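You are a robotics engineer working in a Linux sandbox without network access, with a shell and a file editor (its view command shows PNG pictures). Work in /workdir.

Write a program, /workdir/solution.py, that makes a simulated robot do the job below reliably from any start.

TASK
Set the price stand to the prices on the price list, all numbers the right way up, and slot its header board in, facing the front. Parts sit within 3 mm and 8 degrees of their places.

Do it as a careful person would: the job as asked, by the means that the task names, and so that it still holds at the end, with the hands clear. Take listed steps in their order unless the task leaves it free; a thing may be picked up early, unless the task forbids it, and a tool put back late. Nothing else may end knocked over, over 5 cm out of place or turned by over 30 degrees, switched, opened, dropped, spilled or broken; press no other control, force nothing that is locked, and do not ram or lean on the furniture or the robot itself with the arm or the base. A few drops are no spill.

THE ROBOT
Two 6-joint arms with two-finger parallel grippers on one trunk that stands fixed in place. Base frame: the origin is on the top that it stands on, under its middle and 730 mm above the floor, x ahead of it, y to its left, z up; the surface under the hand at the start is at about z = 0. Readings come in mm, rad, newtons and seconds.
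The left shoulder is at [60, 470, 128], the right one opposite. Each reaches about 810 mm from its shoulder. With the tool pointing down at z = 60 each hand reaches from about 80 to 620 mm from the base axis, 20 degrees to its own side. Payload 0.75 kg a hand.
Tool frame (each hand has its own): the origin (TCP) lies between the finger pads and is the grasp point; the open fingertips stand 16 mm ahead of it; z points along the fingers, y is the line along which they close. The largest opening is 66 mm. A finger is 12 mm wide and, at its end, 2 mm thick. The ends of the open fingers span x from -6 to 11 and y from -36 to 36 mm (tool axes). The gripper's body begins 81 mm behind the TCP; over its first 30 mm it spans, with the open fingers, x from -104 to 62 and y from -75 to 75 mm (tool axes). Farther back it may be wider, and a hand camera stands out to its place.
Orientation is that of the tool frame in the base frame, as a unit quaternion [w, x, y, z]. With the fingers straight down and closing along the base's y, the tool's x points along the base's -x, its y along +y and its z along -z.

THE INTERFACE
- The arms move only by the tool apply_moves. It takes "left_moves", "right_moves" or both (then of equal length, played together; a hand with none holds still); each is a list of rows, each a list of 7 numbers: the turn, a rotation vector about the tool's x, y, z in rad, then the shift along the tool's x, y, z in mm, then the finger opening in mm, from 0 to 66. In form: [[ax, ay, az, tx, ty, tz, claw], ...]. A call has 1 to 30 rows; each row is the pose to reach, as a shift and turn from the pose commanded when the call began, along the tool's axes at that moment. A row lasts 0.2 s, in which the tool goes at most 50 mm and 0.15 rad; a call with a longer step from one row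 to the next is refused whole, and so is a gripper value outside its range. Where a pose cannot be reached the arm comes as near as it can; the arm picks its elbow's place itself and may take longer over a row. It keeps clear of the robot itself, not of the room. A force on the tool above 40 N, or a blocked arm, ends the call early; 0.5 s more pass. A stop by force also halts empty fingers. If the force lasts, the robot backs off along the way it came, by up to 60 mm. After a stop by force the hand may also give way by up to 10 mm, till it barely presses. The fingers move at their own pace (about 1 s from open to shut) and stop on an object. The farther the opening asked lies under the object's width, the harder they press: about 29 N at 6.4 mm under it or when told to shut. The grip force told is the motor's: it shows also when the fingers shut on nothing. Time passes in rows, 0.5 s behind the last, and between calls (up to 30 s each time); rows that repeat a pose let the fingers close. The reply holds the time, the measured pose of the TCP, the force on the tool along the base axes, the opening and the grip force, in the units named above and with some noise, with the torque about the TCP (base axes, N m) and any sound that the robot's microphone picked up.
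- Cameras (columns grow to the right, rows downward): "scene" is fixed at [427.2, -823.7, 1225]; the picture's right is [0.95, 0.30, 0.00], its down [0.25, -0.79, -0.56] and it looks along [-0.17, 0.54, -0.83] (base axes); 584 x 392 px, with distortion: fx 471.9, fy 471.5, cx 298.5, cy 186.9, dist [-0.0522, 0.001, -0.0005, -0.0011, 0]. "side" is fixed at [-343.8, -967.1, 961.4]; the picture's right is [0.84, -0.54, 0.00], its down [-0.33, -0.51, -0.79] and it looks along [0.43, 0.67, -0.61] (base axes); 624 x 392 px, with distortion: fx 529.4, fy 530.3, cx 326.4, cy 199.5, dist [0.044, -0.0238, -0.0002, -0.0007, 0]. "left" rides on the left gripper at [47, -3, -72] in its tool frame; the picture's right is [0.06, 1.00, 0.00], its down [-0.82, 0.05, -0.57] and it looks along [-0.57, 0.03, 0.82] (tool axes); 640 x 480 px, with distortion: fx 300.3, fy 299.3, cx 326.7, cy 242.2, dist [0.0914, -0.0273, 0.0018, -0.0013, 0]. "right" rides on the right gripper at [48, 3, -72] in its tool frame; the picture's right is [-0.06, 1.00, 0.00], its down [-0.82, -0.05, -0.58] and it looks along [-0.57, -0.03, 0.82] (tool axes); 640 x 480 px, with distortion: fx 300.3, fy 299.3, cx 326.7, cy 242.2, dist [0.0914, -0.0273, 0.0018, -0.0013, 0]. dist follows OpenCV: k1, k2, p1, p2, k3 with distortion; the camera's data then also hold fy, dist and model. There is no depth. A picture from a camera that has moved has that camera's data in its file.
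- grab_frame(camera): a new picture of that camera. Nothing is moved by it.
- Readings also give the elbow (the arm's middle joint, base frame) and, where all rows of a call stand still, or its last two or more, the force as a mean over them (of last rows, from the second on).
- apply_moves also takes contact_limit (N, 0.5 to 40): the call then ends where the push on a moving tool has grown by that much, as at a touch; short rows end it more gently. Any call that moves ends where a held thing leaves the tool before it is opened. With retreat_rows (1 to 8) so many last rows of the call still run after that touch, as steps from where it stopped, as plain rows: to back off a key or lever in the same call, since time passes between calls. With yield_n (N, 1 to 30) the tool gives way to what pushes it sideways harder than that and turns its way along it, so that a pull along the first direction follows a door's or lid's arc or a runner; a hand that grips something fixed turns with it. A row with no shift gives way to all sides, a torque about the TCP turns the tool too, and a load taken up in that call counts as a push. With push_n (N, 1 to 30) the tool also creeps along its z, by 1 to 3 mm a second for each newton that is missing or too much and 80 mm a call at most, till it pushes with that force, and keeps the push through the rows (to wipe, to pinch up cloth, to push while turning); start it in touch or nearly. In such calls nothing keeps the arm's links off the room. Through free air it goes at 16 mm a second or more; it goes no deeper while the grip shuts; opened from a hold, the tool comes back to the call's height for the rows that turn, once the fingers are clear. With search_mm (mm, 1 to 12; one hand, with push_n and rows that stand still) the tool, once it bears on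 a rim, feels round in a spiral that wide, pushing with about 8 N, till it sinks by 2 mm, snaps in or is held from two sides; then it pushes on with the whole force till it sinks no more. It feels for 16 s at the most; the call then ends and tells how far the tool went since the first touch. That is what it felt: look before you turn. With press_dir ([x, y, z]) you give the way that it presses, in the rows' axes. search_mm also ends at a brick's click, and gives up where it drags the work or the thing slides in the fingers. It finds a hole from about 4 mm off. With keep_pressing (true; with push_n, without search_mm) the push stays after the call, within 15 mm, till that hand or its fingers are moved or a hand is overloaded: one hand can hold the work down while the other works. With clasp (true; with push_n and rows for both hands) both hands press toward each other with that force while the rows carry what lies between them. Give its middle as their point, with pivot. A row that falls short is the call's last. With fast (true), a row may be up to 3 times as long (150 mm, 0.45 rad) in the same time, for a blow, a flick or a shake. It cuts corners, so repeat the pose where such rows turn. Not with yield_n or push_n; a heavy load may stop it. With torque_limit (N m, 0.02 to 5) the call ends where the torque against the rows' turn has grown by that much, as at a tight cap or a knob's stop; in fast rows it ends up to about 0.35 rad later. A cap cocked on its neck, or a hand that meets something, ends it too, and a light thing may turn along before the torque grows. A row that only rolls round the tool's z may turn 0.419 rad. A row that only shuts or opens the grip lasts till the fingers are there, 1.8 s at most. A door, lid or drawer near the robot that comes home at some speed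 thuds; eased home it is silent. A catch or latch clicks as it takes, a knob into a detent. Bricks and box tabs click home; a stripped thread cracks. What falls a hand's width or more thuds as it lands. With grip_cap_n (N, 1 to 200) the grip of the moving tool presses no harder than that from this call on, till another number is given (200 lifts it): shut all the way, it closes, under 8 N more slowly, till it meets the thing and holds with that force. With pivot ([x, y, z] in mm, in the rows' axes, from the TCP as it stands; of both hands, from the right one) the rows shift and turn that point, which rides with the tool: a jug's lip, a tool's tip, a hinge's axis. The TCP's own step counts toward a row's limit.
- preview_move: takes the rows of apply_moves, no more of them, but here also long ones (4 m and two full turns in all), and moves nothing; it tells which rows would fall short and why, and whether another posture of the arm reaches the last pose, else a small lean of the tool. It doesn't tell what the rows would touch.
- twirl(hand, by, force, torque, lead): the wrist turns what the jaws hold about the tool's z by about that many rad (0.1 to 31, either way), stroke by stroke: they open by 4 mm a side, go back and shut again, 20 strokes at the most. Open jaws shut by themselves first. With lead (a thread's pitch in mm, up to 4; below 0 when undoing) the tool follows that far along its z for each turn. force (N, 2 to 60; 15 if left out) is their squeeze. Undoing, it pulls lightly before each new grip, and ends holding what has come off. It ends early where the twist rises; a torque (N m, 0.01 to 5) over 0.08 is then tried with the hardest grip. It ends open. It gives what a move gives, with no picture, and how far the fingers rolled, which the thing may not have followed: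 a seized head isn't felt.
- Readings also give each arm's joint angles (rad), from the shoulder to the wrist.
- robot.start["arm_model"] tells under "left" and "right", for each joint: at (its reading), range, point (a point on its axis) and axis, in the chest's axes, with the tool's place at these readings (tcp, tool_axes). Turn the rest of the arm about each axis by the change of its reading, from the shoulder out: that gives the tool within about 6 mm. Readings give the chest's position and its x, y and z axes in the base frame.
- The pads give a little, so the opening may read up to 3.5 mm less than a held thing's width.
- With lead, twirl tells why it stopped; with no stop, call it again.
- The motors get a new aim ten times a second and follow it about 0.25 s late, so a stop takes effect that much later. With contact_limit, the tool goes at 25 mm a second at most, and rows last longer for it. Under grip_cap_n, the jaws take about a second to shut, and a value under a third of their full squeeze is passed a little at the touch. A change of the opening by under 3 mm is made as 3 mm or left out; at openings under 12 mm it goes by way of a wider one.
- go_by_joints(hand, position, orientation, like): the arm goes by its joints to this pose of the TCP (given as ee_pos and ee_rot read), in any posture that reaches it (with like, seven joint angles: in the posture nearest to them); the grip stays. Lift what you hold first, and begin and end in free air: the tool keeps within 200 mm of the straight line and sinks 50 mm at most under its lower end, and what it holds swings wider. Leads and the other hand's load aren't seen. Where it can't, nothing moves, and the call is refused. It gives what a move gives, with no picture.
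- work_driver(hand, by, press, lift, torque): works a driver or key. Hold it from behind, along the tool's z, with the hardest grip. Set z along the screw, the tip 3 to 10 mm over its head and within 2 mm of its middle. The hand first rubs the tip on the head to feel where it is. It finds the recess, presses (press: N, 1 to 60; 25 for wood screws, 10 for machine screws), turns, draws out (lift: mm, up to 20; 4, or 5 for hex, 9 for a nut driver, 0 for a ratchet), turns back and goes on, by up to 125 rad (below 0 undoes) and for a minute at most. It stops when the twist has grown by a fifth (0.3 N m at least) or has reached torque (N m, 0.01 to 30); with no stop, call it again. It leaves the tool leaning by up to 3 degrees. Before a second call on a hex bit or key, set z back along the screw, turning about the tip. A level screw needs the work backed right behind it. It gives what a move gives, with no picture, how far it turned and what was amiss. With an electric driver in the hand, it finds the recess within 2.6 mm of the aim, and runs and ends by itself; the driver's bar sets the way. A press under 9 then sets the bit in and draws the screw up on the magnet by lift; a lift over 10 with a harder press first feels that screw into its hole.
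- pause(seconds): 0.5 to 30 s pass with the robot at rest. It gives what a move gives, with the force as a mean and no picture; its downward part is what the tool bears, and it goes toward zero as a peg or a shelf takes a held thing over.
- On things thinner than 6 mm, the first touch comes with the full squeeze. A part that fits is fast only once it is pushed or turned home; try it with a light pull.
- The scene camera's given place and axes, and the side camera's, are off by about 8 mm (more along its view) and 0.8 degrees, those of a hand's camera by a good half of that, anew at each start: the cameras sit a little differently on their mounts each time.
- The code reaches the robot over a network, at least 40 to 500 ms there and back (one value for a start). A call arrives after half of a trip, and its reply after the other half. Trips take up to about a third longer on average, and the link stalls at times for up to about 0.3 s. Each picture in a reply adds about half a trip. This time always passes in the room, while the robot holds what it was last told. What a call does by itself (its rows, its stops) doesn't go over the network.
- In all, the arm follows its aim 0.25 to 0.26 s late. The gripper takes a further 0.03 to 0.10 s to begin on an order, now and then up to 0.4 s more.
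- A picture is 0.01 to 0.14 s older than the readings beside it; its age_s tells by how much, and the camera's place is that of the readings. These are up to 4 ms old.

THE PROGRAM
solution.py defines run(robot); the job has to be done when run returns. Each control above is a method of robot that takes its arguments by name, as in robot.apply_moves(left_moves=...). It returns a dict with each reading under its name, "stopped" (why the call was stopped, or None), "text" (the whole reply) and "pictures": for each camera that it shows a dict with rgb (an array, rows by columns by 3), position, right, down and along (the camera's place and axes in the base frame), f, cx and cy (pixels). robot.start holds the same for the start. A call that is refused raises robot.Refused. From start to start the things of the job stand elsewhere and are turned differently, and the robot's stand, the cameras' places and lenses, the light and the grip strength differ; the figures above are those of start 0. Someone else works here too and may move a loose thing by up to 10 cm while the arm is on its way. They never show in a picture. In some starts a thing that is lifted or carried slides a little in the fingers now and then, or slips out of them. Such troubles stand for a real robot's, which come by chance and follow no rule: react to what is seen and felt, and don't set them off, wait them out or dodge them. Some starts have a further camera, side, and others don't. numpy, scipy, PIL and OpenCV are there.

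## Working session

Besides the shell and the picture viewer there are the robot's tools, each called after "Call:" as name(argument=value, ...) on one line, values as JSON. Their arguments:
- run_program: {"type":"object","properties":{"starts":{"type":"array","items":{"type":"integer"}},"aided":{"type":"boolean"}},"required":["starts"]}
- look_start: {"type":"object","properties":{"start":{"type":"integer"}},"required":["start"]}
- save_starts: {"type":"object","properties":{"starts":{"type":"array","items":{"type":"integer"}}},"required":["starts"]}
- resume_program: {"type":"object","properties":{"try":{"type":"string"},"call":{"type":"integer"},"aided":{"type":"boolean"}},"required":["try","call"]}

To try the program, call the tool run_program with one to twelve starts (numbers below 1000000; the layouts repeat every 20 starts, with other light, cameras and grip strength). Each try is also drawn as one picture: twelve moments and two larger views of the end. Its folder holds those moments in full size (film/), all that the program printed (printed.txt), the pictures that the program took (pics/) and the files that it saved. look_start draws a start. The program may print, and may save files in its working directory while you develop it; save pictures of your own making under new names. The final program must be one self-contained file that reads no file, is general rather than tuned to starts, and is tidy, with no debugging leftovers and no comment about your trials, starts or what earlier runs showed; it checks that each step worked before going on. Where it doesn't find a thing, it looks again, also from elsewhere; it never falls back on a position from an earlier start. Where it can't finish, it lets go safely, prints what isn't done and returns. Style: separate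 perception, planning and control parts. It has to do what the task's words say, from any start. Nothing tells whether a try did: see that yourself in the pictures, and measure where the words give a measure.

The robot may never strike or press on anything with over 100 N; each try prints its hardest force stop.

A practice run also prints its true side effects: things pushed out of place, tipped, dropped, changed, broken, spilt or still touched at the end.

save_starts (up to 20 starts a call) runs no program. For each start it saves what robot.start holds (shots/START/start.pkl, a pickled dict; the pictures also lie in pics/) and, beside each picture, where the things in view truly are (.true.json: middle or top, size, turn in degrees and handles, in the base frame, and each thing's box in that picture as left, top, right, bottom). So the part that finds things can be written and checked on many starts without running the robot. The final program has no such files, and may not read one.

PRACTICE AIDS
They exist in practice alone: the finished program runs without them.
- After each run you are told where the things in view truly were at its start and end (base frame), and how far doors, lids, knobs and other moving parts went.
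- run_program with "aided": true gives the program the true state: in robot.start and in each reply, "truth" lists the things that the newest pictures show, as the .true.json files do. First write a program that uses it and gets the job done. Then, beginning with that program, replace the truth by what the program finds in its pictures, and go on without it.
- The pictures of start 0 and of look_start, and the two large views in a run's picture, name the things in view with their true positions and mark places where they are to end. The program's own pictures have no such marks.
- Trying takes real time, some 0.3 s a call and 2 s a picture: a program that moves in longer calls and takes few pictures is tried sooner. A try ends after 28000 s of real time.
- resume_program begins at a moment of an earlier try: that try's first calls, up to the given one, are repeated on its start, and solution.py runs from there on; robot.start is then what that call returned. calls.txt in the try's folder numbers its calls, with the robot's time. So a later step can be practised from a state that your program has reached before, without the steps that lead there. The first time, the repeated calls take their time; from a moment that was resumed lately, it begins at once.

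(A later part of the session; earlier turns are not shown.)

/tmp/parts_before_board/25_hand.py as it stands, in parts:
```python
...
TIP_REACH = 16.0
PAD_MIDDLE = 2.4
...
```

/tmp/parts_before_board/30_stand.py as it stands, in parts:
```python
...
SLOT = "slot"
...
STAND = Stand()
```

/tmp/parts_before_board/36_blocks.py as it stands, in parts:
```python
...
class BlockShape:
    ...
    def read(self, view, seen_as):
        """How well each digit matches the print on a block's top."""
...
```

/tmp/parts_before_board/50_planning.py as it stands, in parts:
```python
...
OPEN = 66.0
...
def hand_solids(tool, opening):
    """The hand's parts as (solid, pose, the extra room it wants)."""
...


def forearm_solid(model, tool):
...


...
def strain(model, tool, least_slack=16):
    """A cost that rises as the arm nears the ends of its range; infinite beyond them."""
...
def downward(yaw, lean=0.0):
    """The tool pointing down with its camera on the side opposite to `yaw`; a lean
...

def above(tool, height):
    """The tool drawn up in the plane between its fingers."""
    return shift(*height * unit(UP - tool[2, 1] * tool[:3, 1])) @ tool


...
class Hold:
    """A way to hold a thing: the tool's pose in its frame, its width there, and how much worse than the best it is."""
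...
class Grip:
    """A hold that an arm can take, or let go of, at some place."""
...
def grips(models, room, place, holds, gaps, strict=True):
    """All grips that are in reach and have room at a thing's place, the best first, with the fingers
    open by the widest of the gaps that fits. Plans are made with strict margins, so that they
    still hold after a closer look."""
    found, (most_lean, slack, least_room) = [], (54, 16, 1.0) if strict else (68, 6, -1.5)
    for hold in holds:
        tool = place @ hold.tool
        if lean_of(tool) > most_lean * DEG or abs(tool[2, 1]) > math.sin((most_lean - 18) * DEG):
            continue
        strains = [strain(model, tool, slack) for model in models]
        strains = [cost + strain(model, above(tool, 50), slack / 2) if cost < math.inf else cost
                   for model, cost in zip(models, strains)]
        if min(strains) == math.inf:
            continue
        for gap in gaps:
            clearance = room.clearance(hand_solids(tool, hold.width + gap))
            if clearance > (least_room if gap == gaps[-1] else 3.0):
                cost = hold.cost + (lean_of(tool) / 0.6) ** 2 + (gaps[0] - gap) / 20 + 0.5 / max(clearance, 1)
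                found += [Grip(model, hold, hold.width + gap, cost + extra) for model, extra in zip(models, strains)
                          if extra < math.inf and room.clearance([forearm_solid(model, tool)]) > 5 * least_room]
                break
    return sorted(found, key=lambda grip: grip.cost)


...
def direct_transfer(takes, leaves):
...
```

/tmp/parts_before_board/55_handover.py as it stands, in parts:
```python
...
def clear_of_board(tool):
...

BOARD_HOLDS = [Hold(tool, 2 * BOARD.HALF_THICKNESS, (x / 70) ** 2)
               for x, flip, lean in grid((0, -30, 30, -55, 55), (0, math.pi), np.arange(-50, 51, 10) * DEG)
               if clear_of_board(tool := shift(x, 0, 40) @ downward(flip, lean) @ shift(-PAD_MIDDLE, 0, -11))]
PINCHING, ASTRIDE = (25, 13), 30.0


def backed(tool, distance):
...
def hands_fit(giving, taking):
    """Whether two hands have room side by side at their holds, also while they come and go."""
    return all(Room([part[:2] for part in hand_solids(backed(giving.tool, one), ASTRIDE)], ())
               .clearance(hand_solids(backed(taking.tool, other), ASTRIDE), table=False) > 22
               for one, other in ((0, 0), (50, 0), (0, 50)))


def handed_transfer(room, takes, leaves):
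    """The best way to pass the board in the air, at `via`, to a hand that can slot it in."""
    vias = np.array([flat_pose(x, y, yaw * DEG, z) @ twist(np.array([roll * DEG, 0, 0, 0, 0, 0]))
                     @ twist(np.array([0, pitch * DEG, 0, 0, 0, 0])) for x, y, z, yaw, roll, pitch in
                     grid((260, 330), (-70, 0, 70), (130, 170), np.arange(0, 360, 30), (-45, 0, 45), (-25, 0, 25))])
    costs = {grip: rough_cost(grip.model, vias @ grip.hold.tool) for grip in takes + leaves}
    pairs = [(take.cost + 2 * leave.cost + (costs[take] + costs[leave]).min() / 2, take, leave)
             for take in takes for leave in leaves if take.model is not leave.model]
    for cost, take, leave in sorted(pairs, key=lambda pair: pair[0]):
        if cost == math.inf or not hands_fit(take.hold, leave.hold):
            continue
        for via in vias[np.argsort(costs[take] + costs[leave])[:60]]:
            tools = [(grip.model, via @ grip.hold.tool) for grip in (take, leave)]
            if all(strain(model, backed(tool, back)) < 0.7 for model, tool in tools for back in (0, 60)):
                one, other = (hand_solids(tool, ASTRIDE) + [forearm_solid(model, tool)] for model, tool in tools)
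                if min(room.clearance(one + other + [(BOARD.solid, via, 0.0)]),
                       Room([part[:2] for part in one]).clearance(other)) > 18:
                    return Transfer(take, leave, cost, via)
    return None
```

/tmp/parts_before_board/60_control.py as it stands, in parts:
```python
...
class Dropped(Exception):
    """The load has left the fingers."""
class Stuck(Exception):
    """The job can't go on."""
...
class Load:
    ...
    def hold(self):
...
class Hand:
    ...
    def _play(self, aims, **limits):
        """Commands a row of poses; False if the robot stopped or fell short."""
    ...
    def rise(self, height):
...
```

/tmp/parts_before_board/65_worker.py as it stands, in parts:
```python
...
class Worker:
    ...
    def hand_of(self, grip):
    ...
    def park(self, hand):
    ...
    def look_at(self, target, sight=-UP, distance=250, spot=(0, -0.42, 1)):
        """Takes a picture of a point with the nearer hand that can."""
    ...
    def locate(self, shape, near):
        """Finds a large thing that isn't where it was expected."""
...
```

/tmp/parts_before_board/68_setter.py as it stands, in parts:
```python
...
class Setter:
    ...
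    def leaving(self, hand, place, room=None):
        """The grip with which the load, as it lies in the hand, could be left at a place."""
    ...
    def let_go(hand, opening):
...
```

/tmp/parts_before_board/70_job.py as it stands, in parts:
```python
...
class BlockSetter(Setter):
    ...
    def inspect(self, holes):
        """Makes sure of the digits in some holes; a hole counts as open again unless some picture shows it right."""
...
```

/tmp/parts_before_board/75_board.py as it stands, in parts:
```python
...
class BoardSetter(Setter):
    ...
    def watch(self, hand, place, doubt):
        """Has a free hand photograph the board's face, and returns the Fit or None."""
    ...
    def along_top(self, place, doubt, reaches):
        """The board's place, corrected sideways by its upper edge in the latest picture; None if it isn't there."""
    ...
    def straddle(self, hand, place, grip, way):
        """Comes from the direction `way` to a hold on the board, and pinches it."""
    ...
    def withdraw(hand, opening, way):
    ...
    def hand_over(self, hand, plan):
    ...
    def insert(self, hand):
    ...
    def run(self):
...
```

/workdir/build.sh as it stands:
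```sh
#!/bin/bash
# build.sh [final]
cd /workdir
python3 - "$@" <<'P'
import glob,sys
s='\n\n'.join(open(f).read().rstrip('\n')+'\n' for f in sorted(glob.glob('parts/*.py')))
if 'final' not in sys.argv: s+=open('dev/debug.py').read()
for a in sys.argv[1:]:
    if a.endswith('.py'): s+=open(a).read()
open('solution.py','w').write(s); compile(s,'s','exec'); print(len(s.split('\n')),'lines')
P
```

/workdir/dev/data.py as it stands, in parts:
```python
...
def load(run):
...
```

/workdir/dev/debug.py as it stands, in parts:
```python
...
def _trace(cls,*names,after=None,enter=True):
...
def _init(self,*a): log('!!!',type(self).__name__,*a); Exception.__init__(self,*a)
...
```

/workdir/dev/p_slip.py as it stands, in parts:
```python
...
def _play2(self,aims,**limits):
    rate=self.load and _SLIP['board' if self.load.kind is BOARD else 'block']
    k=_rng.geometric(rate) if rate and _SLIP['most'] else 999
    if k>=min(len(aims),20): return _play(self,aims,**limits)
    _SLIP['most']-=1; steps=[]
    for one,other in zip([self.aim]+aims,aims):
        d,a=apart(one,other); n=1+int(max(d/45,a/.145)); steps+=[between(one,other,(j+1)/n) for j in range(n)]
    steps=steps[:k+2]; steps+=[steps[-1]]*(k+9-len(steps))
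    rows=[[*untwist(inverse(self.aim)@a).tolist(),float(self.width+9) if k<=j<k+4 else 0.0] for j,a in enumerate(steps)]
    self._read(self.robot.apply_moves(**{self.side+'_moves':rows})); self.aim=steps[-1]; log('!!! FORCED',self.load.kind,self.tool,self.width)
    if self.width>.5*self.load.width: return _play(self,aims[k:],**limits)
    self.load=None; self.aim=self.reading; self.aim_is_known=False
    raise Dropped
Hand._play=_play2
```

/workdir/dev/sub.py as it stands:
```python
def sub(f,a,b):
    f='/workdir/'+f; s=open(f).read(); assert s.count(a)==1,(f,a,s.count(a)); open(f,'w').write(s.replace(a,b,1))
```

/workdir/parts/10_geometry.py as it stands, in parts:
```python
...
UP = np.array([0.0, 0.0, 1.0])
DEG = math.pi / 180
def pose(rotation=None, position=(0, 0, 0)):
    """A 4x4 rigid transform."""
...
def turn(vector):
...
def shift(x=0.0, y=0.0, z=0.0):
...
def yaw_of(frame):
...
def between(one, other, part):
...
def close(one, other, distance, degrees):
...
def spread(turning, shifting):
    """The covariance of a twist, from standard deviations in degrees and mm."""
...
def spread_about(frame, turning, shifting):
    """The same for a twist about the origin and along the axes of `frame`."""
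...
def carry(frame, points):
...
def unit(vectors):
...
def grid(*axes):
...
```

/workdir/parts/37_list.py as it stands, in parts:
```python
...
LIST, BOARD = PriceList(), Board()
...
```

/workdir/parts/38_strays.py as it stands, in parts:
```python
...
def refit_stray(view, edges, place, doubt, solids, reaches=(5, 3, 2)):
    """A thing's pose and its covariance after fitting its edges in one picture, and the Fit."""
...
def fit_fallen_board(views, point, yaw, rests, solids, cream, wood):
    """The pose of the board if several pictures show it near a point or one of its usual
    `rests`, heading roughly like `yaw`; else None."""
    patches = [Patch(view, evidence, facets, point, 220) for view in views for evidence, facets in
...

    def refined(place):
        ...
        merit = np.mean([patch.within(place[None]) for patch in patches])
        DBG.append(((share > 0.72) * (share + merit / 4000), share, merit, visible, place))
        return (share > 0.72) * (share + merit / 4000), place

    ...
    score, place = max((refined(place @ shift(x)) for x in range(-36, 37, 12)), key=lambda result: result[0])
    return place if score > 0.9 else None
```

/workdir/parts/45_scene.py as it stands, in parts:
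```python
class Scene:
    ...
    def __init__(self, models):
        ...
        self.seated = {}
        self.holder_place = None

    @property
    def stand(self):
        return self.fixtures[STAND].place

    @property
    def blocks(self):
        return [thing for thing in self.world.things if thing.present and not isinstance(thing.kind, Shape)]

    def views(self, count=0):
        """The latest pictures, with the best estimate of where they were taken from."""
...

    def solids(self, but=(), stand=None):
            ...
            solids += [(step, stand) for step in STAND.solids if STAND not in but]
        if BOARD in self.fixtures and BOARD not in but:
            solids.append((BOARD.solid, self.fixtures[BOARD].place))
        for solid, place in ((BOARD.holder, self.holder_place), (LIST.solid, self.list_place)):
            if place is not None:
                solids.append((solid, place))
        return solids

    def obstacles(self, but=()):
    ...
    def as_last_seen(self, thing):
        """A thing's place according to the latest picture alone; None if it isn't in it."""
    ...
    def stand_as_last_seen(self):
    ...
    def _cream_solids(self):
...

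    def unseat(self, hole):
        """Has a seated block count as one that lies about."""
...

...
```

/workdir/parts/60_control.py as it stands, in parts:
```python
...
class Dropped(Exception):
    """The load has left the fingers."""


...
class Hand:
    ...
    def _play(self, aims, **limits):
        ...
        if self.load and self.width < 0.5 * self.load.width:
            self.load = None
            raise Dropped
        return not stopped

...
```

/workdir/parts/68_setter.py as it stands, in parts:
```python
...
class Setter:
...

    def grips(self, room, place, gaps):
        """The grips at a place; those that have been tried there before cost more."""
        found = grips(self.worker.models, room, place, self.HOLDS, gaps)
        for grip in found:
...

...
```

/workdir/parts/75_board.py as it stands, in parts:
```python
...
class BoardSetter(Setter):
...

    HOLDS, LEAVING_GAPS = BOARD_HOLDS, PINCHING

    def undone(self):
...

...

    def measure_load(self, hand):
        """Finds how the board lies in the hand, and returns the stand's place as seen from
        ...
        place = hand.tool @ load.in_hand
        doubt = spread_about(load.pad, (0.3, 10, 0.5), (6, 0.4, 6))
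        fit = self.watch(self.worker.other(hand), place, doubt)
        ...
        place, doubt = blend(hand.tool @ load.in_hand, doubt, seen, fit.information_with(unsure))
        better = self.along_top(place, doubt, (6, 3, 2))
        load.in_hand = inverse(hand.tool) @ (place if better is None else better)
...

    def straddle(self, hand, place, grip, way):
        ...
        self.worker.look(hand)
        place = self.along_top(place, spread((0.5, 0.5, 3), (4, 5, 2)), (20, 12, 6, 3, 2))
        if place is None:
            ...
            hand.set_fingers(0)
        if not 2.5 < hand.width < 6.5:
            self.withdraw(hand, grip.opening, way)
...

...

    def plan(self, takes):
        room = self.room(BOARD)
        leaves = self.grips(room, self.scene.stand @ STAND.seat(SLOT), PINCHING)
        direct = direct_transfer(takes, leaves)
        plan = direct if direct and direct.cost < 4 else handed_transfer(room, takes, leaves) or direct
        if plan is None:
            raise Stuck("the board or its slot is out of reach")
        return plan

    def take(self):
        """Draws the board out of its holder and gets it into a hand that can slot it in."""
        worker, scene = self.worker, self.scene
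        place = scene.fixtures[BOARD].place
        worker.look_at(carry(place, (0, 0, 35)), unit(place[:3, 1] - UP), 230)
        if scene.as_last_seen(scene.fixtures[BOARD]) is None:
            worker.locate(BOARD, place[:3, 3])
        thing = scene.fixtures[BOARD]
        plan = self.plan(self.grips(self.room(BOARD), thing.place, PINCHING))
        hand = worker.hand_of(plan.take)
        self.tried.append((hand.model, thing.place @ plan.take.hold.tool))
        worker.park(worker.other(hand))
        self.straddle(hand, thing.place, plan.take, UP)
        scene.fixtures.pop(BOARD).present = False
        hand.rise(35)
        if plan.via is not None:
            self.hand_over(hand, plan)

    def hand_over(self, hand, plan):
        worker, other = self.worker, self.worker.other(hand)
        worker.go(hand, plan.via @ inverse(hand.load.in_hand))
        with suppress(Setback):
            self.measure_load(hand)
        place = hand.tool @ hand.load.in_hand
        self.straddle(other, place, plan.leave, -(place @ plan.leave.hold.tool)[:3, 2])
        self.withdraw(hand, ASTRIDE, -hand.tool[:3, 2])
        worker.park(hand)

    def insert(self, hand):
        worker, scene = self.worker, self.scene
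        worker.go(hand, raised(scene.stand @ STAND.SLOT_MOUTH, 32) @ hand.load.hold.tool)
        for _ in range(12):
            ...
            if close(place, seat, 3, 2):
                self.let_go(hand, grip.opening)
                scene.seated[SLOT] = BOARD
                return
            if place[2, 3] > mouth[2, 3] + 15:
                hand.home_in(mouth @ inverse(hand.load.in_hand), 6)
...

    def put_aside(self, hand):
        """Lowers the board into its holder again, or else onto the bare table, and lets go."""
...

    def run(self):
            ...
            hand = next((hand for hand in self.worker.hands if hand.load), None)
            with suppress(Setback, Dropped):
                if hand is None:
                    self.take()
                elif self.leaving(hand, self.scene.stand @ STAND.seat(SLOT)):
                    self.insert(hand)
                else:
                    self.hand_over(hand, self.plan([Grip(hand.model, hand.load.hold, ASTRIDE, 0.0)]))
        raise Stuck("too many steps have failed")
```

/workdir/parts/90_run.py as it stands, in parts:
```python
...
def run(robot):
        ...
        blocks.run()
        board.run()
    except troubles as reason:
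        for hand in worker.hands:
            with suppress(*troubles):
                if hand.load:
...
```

View /workdir/v/a.png

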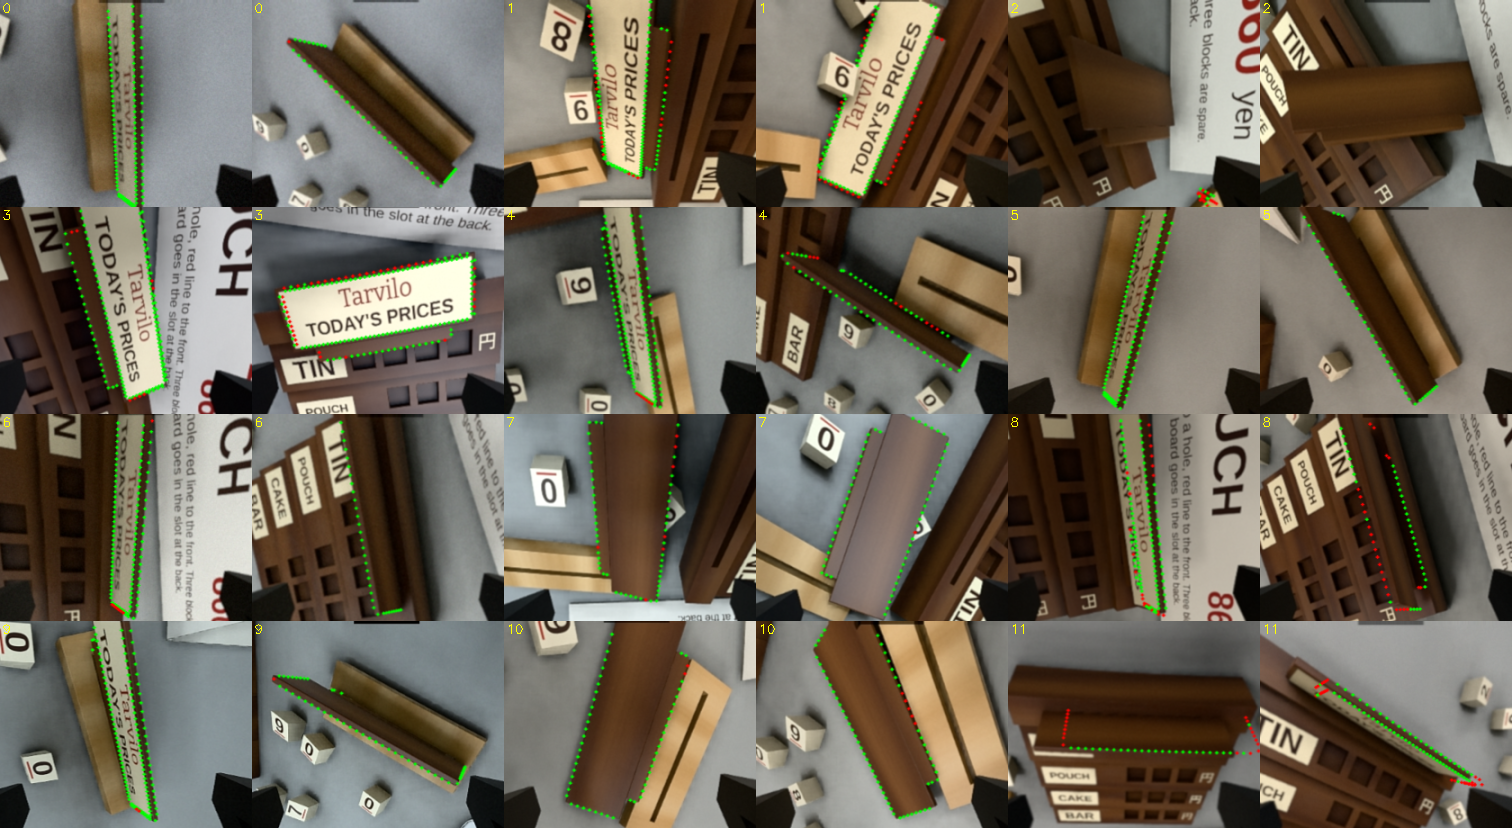

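```bash
cd /workdir && cat > /tmp/e6.py <<'P'
import sys; sys.path.insert(0,'dev')
from sub import sub
f='parts/38_strays.py'
s=open(f).read()
s=s.replace("merit / 4000","merit / 8000").replace("score > 0.9 else","score > 0.87 else")
open(f,'w').write(s)

f='parts/45_scene.py'
sub(f,"        self.holder_place = None\n","        self.holder_place = None\n        self.fallen_board = None\n")
sub(f,'''        if BOARD in self.fixtures and BOARD not in but:
            solids.append((BOARD.solid, self.fixtures[BOARD].place))
        for solid, place in ((BOARD.holder, self.holder_place), (LIST.solid, self.list_place)):
            if place is not None:
                solids.append((solid, place))
        return solids
''','''        others = ((BOARD.solid, None if BOARD in but else self.board), (BOARD.holder, self.holder_place),
                  (LIST.solid, self.list_place))
        return solids + [(solid, place) for solid, place in others if place is not None]
''')
sub(f,'''    @property
    def blocks(self):''','''    @property
    def board(self):
        """The board's place; None if it is held, lost or seated."""
        return self.fixtures[BOARD].place if BOARD in self.fixtures else self.fallen_board

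    @property
    def blocks(self):''')
sub(f,'''    def unseat(self, hole):''','''    def map_fallen_board(self, point, yaw, count):
        """Maps the board if the latest pictures show it near a point."""
        solids = self.solids()
        wood = [(solid, place) for solid, place in solids if solid in (BOARD.holder, *STAND.solids)]
        self.fallen_board = fit_fallen_board(self.views(count), point, yaw, (self.holder_place, self.stand @ STAND.seat(SLOT)),
                                             solids, self._cream_solids(), wood)

    def unmap_board(self):
        self.fallen_board = None
        if BOARD in self.fixtures:
            self.fixtures.pop(BOARD).present = False

    def unseat(self, hole):''')

f='parts/50_planning.py'
sub(f,'''            clearance = room.clearance(hand_solids(tool, hold.width + gap))''','''            opening = min(hold.width + gap, OPEN)
            clearance = room.clearance(hand_solids(tool, opening))''')
sub(f,"Grip(model, hold, hold.width + gap, cost + extra)","Grip(model, hold, opening, cost + extra)")
sub(f,'''def above(tool, height):
    """The tool drawn up in the plane between its fingers."""
    return shift(*height * unit(UP - tool[2, 1] * tool[:3, 1])) @ tool
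''','''def way_up(tool):
    """The steepest direction in the plane between the fingers."""
    return unit(UP - tool[2, 1] * tool[:3, 1])


def above(tool, height):
    return shift(*height * way_up(tool)) @ tool
''')

f='parts/55_handover.py'
sub(f,'''BOARD_HOLDS = [Hold(tool, 2 * BOARD.HALF_THICKNESS, (x / 70) ** 2)
               for x, flip, lean in grid((0, -30, 30, -55, 55), (0, math.pi), np.arange(-50, 51, 10) * DEG)
               if clear_of_board(tool := shift(x, 0, 40) @ downward(flip, lean) @ shift(-PAD_MIDDLE, 0, -11))]
PINCHING, ASTRIDE = (25, 13), 30.0
''','''FACE_HOLDS = [Hold(tool, 2 * BOARD.HALF_THICKNESS, (x / 70) ** 2)
              for x, flip, lean in grid((0, -30, 30, -55, 55), (0, math.pi), np.arange(-50, 51, 10) * DEG)
              if clear_of_board(tool := shift(x, 0, 40) @ downward(flip, lean) @ shift(-PAD_MIDDLE, 0, -11))]
EDGE_HOLDS = [Hold(pose(turn((side * math.pi / 2, 0, 0)), BOARD.solid.middle + (x, 0, 0)) @ shift(0, 0, -depth)
                   @ downward(flip, lean) @ shift(-PAD_MIDDLE, 0, -TIP_REACH), BOARD.HEIGHT - BOARD.TAB_HEIGHT, 3 - depth / 4)
              for side, x, depth, flip, lean in grid((-1, 1), (-71, 71), (1, 3.5, 6), (0, math.pi), np.arange(-30, 31, 15) * DEG)]
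PINCHING = (25, 13)


def astride(hold):
    """The opening with which a hand comes to a hold on the board in free air, or leaves it."""
    return min(hold.width + PINCHING[0], OPEN)
''')
sub(f,"backed(giving.tool, one), ASTRIDE)","backed(giving.tool, one), astride(giving))")
sub(f,"backed(taking.tool, other), ASTRIDE)","backed(taking.tool, other), astride(taking))")
sub(f,'''            tools = [(grip.model, via @ grip.hold.tool) for grip in (take, leave)]
            if all(strain(model, backed(tool, back)) < 0.7 for model, tool in tools for back in (0, 60)):
                one, other = (hand_solids(tool, ASTRIDE) + [forearm_solid(model, tool)] for model, tool in tools)''','''            tools = [(grip, via @ grip.hold.tool) for grip in (take, leave)]
            if all(strain(grip.model, backed(tool, back)) < 0.7 for grip, tool in tools for back in (0, 60)):
                one, other = (hand_solids(tool, astride(grip.hold)) + [forearm_solid(grip.model, tool)] for grip, tool in tools)''')

f='parts/60_control.py'
sub(f,'''    """The load has left the fingers."""
''','''    """The load has left the fingers on its way to the pose `place`."""

    def __init__(self, place):
        super().__init__("a thing slipped out of the fingers")
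        self.place = place
''')
sub(f,'''            self.load = None
            raise Dropped
''','''            place, self.load = self.tool @ self.load.in_hand, None
            raise Dropped(place)
''')

f='parts/68_setter.py'
sub(f,'''    def grips(self, room, place, gaps):
        """The grips at a place; those that have been tried there before cost more."""
        found = grips(self.worker.models, room, place, self.HOLDS, gaps)''','''    def grips(self, room, place, gaps, strict=True):
        """The grips at a place; those that have been tried there before cost more."""
        found = grips(self.worker.models, room, place, self.HOLDS, gaps, strict)''')

f='parts/75_board.py'
sub(f,'''    HOLDS, LEAVING_GAPS = BOARD_HOLDS, PINCHING
''','''    HOLDS, LEAVING_GAPS = FACE_HOLDS + EDGE_HOLDS, PINCHING

    def __init__(self, worker):
        super().__init__(worker)
        self.lost_at = None

    @property
    def seat(self):
        return self.scene.stand @ STAND.seat(SLOT)
''')
sub(f,'''    def measure_load(self, hand):''','''    def from_hold(self, hold, place, doubt, reaches):
        """The board's place as the camera of a hand at or near a hold last saw it; None if it isn't there."""
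        if hold.width < BOARD.TAB_HEIGHT:
            return self.along_top(place, doubt, reaches)
        place, _, fit = refit_stray(self.scene.views(1)[0], BOARD.all_edges, place, doubt, self.scene.solids([BOARD]), reaches)
        return place if len(fit.agreeing) >= 15 and fit.share > 0.5 else None

    def measure_load(self, hand):''')
sub(f,'''        doubt = spread_about(load.pad, (0.3, 10, 0.5), (6, 0.4, 6))''','''        doubt = spread_about(load.pad, (0.3 if load.width < BOARD.TAB_HEIGHT else 5, 10, 0.5), (6, 0.4, 6))''')
sub(f,"better = self.along_top(place, doubt, (6, 3, 2))","better = self.from_hold(load.hold, place, doubt, (6, 3, 2))")
sub(f,"place = self.along_top(place, spread((0.5","place = self.from_hold(grip.hold, place, spread((0.5")
sub(f,"        if not 2.5 < hand.width < 6.5:","        if not max(grip.hold.width - 4, 2.5) < hand.width < grip.hold.width + 1.5:")
s=open(f).read()
a=s.index('    def plan(self, takes)'); b=s.index('    def hand_over(')
s=s[:a]+'''    def plan(self, takes):
        """A Transfer to the slot, to a hand that can slot the board in, or else just to the other hand."""
        room = self.room(BOARD)
        leaves = self.grips(room, self.seat, PINCHING)
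        anyhow = [Grip(model, hold, astride(hold), -hold.cost) for model in self.worker.models for hold in FACE_HOLDS]
        direct = direct_transfer(takes, leaves)
        plan = leaves and (direct if direct and direct.cost < 4 else
                           handed_transfer(room, takes, leaves) or direct or handed_transfer(room, takes, anyhow))
        if not plan:
            raise Stuck("the board or its slot is out of reach")
        return plan

    def find_in_holder(self):
        worker, scene = self.worker, self.scene
        worker.look_at(carry(scene.board, (0, 0, 35)), unit(scene.board[:3, 1] - UP), 230)
        if scene.as_last_seen(scene.fixtures[BOARD]) is None:
            worker.locate(BOARD, scene.board[:3, 3])

    def find_fallen(self):
        """Looks from several sides where the board was lost, and then toward its holder and its slot."""
        worker, scene = self.worker, self.scene
        scene.unmap_board()
        for near in [self.lost_at] + [between(self.lost_at, end, part) for part in (0.4, 0.8)
                                      for end in (scene.holder_place, self.seat)]:
            point, yaw = np.array([*near[:2, 3], 45]), yaw_of(near)
            count = sum(worker.look_at(point, turn((0, 0, yaw + angle * DEG)) @ (0, 0.64, -0.77), 280, (0, -0.25, 1))
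                        for angle in (-50, 0, 50, 180))
            scene.map_fallen_board(point, yaw, max(count, 2))
            if scene.board is not None:
                self.lost_at = scene.board
                return
        raise Stuck("the board has fallen and isn't to be seen")

    def take(self):
        """Picks the board up, unless it sits in its slot, and gets it into a hand that can slot it in."""
        worker, scene = self.worker, self.scene
        (self.find_in_holder if self.lost_at is None else self.find_fallen)()
        if close(scene.board, self.seat, 4, 2.5):
            scene.unmap_board()
            scene.seated[SLOT] = BOARD
            return
        room = self.room(BOARD)
        plan = self.plan(self.grips(room, scene.board, PINCHING) or self.grips(room, scene.board, (*PINCHING, 7), strict=False))
        hand, tool = worker.hand_of(plan.take), scene.board @ plan.take.hold.tool
        self.tried.append((hand.model, tool))
        worker.park(worker.other(hand))
        self.straddle(hand, scene.board, plan.take, way_up(tool))
        scene.unmap_board()
        hand.rise(35)
        if plan.via is not None:
            self.hand_over(hand, plan)

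'''+s[b:]
s=s.replace("self.withdraw(hand, ASTRIDE, -hand.tool[:3, 2])","self.withdraw(hand, astride(hand.load.hold), -hand.tool[:3, 2])")
s=s.replace('''                self.let_go(hand, grip.opening)
                scene.seated[SLOT] = BOARD
                return
''','''                self.let_go(hand, grip.opening)
                self.inspect(worker.other(hand))
                return
''')
s=s.replace('''    def put_aside(self, hand):''','''    def inspect(self, hand):
        """The board counts as seated if a free hand sees it so, and else as lost."""
        scene = self.scene
        fit = self.watch(hand, self.seat, spread(2, 3))
        stand = scene.stand_as_last_seen()
        if fit and stand is not None and close(scene.views(1)[0].camera @ fit.seen_as, stand @ STAND.seat(SLOT), 4, 3):
            scene.seated[SLOT] = BOARD
        else:
            self.lost_at = self.seat

    def put_aside(self, hand):''')
a=s.index('            with suppress(Setback, Dropped):')
s=s[:a]+'''            try:
                if hand is None:
                    self.take()
                elif self.leaving(hand, self.seat):
                    self.insert(hand)
                else:
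                    self.hand_over(hand, self.plan([Grip(hand.model, hand.load.hold, 0.0, 0.0)]))
            except Setback:
                continue
            except Dropped as drop:
                self.lost_at = drop.place
        raise Stuck("too many steps have failed")
'''
open(f,'w').write(s)
sub('parts/90_run.py','''        board.run()
''','''        board.run()
        if board.lost_at is not None:
            blocks.run()
''')
sub('dev/p_slip.py','''    self.load=None; self.aim=self.reading; self.aim_is_known=False
    raise Dropped''','''    load=self.load; self.load=None
    _play(self,[self.aim]+aims[-3:] if len(aims)<8 else aims[k+2:] or [self.aim])
    raise Dropped(self.tool@load.in_hand)''')
P
python3 /tmp/e6.py; grep -n "ASTRIDE\|BOARD_HOLDS" -r parts dev/*.py | cut -c1-140; cat dev/debug.py; cat dev/sm.sh dev/lg.sh
```

```text
dev/t22.py:6:    takes=grips(M,room,S.fixtures[BOARD].place,BOARD_HOLDS,PINCHING); leaves=grips(M,room,S.stand@STAND.SLOT_SEAT,BOARD_HOLDS,P


# ---- development logging ----
import pickle as _pk, time as _time, traceback as _tb
_F=open('log.txt','w'); _CALLS=[]; _DEPTH=[0]; _STATE={'pic':0,'call':0,'t':0}; _VIEWS=[]; _MOVES=[]
def _fmt(a):
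    if isinstance(a,np.ndarray) and a.shape==(4,4): return f'P({a[0,3]:.1f},{a[1,3]:.1f},{a[2,3]:.1f} yaw{math.atan2(a[1,0],a[0,0])/DEG:.1f} tilt{tilt_of(a)/DEG:.1f})'
    if isinstance(a,np.ndarray) and a.ndim>1: return 'M'
    if isinstance(a,list) and len(a)>8: return f'[{len(a)} items]'
    if isinstance(a,np.ndarray): return str(np.round(a,1).tolist())
    if isinstance(a,(float,np.floating)): return f'{a:.2f}'
    if isinstance(a,Thing): return f'<{_fmt(a.kind)} {_fmt(a.place)}>'
    if isinstance(a,Shape): return a.NAME
    if isinstance(a,Hand): return a.side
    if isinstance(a,Grip): return f'G({"L" if a.model.kinematics.shoulder[1]>0 else "R"} {_fmt(a.hold.tool)} o{a.opening} c{a.cost:.2f})'
    if isinstance(a,Transfer): return f'T({_fmt(a.take)} o{a.leave.opening} c{a.cost:.2f} via {_fmt(a.via)})'
    if isinstance(a,Fit): return f'Fit({len(a.agreeing)}/{len(a.visible)} {_fmt(a.seen_as)})'
    if isinstance(a,(list,tuple)): return '['+' '.join(_fmt(x) for x in a[:8])+']'
    if isinstance(a,(int,str,bool,dict,type(None),np.bool_,np.integer)): return str(a)
    return type(a).__name__
def log(*a):
    _F.write(f"{_STATE['call']:3d} {_STATE['t']:6.1f} "+'  '*_DEPTH[0]+' '.join(_fmt(x) for x in a)+'\n'); _F.flush()
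def _trace(cls,*names,after=None,enter=True):
    for name in names:
        if not hasattr(cls,name): continue
        def make(f,name):
            def g(self,*a,**k):
                if enter: log('>',name,*a)
                _DEPTH[0]+=1; t=_time.process_time()
                try: r=f(self,*a,**k)
                finally: _DEPTH[0]-=1
                t=_time.process_time()-t
                log('<',name,*([] if enter else a),'=',r,*(after(self,*a) if after else []),f'cpu{t:.1f}' if t>1 else ''); return r
            return g
        setattr(cls,name,make(getattr(cls,name),name))
class _Robot:
    def __init__(s,r): s._r=r; s.start=r.start; s.Refused=r.Refused
    def __getattr__(s,n):
        def f(**k):
            r=getattr(s._r,n)(**k); _STATE['call']+=1; _STATE['t']=r.get('time_s',_STATE['t'])
            if r.get('stopped'): log('STOPPED',n,r['stopped'])
            for l in r['text'].split('\n'):
                if l and not l.startswith(('time_s','left_','right_','chest','left joints allow','right joints allow','age_s')) and n!='grab_frame': log('REMARK',l)
            if n=='grab_frame': _STATE['last']=r
            _CALLS.append((n,k,{a:b for a,b in r.items() if a!='pictures'})); return r
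        return f
def _mv(name,target):
    f=getattr(Hand,name)
    def g(self,*a,**k):
        r=f(self,*a,**k); t=target(*a)
        log('.',name,self.side[0],t,'err',(self.tool-t)[:3,3],apart(self.tool,t)[1]/DEG,'F',np.array(_CALLS[-1][2][self.side+'_force']).round(),'w',float(self.width)); return r
    setattr(Hand,name,g)
_mv('follow',lambda t:t[-1]); _mv('steer',lambda t:t)
def _init(self,*a): log('!!!',type(self).__name__,*a); Exception.__init__(self,*a)
Setback.__init__=_init; Stuck.__init__=_init; Dropped.__init__=_init
_photo=Hand.photograph
def _photo2(self):
    v,s=_photo(self); r=_STATE['last']; p=dict(r['pictures'][self.side]); p['rgb']=cv2.imencode('.png',np.asarray(p['rgb'])[...,::-1],[cv2.IMWRITE_PNG_COMPRESSION,1])[1]
    _VIEWS.append(dict(pic=p,side=self.side,width=self.width,truth=r.get('truth'),shot=s,hand=self,load=self.load and (_fmt(self.load.kind),self.load.in_hand),call=_STATE['call'])); log('PIC',len(_VIEWS)-1,self.side); return v,s
Hand.photograph=_photo2
_study=Worker.study
def _study2(self,hand,view,shot):
    r=_study(self,hand,view,shot)
    for d in _VIEWS:
        if d['shot'] is shot: d.update(things=[(_fmt(t.kind),t.place) for t in self.scene.world.things if t.present],seated={k:_fmt(v) if k==SLOT else v for k,v in self.scene.seated.items()},then=shot.camera,list_place=self.scene.list_place,holder=self.scene.holder_place,robot=[(s.corners,p) for s,p in view.robot])
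    log('  sees',' '.join(_fmt(t.kind) for t,_,_ in shot.sightings),'slip',shot.slip[:3]/DEG,shot.slip[3:]); return r
Worker.study=_study2
_trace(Worker,'survey','read_prices','look_at','search','locate')
_trace(Scene,'find','map_anew','block_in_hole','suspects','unseat',enter=False)
_trace(Scene,'map_stray',enter=False,after=lambda s,*a:[s.world.things[-1]])
_trace(BlockSetter,'choose',enter=False)
_trace(BlockSetter,'take','insert','set_down','put_aside')
_trace(BlockSetter,'measure_load',after=lambda s,h:[h.load and h.load.in_hand],enter=False)
_trace(BoardSetter,'take','insert','hand_over','straddle')
_trace(BoardSetter,'plan','watch',enter=False)
_trace(Hand,'feel_down',enter=False)
def _rel(s,h):
    st=s.scene.stand_as_last_seen()
    return [] if st is None else ['in_hand',h.load.in_hand,'rel',untwist(inverse(st@STAND.SLOT_MOUTH)@h.tool@h.load.in_hand)/np.repeat([DEG,1],3)]
_trace(BoardSetter,'measure_load',enter=False,after=_rel)
_track=BlockShape.track
def _track2(self,view,digit,guess,*a,**k):
    f=_track(self,view,digit,guess,*a,**k); log('  block track',digit,f,*([untwist(inverse(guess)@f.seen_as)/np.repeat([DEG,1],3),self.read(view,f.seen_as)[digit]] if f and digit is not None else [])); return f
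BlockShape.track=_track2
_run=run
def run(robot):
    try: _run(_Robot(robot))
    except Exception: log(_tb.format_exc()); print(_tb.format_exc()[-600:])
    finally:
        for d in _VIEWS:
            s=d.pop('shot'); h=d.pop('hand'); d.update(camera=s.camera,tool=s.tool,mount=s.model.mount,white=h.white,angles=s.angles,errors=s.model.errors)
        _pk.dump(dict(views=_VIEWS,start={k:v for k,v in robot.start.items() if k!='pictures'}),open('views.pkl','wb')); _pk.dump(dict(calls=_CALLS,moves=_MOVES),open('calls.pkl','wb'))
        log('END cpu',_time.process_time())
#!/bin/bash
for d in /workdir/runs/$1*; do echo "== $(basename $d) takes $(grep -c '> take' $d/log.txt) relays $(grep -c '> set_down' $d/log.txt) steers $(grep -c " steer" $d/log.txt) looks $(grep -c '> look_at' $d/log.txt) $(grep END $d/log.txt)"; grep -E '!!!|STOPPED|REMARK|Traceback|Error' $d/log.txt | cut -c1-${2:-170} | uniq -c -f2 | head -${3:-14}; grep map_anew $d/log.txt | tail -n +3 | cut -c1-90; done
#!/bin/bash
# lg.sh RUN from to [grep]
awk -v a=$2 -v b=$3 '$1>=a && $1<=b' /workdir/runs/$1/log.txt | sed 's/slip \[.*//' | awk '/PIC/{p=$3" "$4" "$5; next} {$2=p; p=""; print}' | uniq | grep -E "${4:-.}" | cut -c1-${5:-140}
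```

```bash
cd /workdir && python3 - <<'P'
import sys; sys.path.insert(0,'dev')
from sub import sub
sub('dev/debug.py',"Dropped.__init__=_init","Dropped.__init__=lambda s,p:(_init(s,p),setattr(s,'place',p))[0]")
sub('dev/debug.py',"_trace(BoardSetter,'plan','watch',enter=False)","_trace(BoardSetter,'plan','watch','from_hold','inspect',enter=False)\n_trace(Scene,'map_fallen_board',enter=False,after=lambda s,*a:[s.board,s.board is not None and carry(s.board,(0,0,31)),str([(x['centre'],x['yaw'],x.get('tilt')) for x in _STATE['last'].get('truth') or [] if x['name']=='header board'])])")
P
cat > dev/p_b1.py <<'P'

_SLIP.update(block=0,board=.045,most=1)
P
./build.sh dev/p_slip.py dev/p_resume.py dev/p_b1.py
```

```text
2910 lines
```

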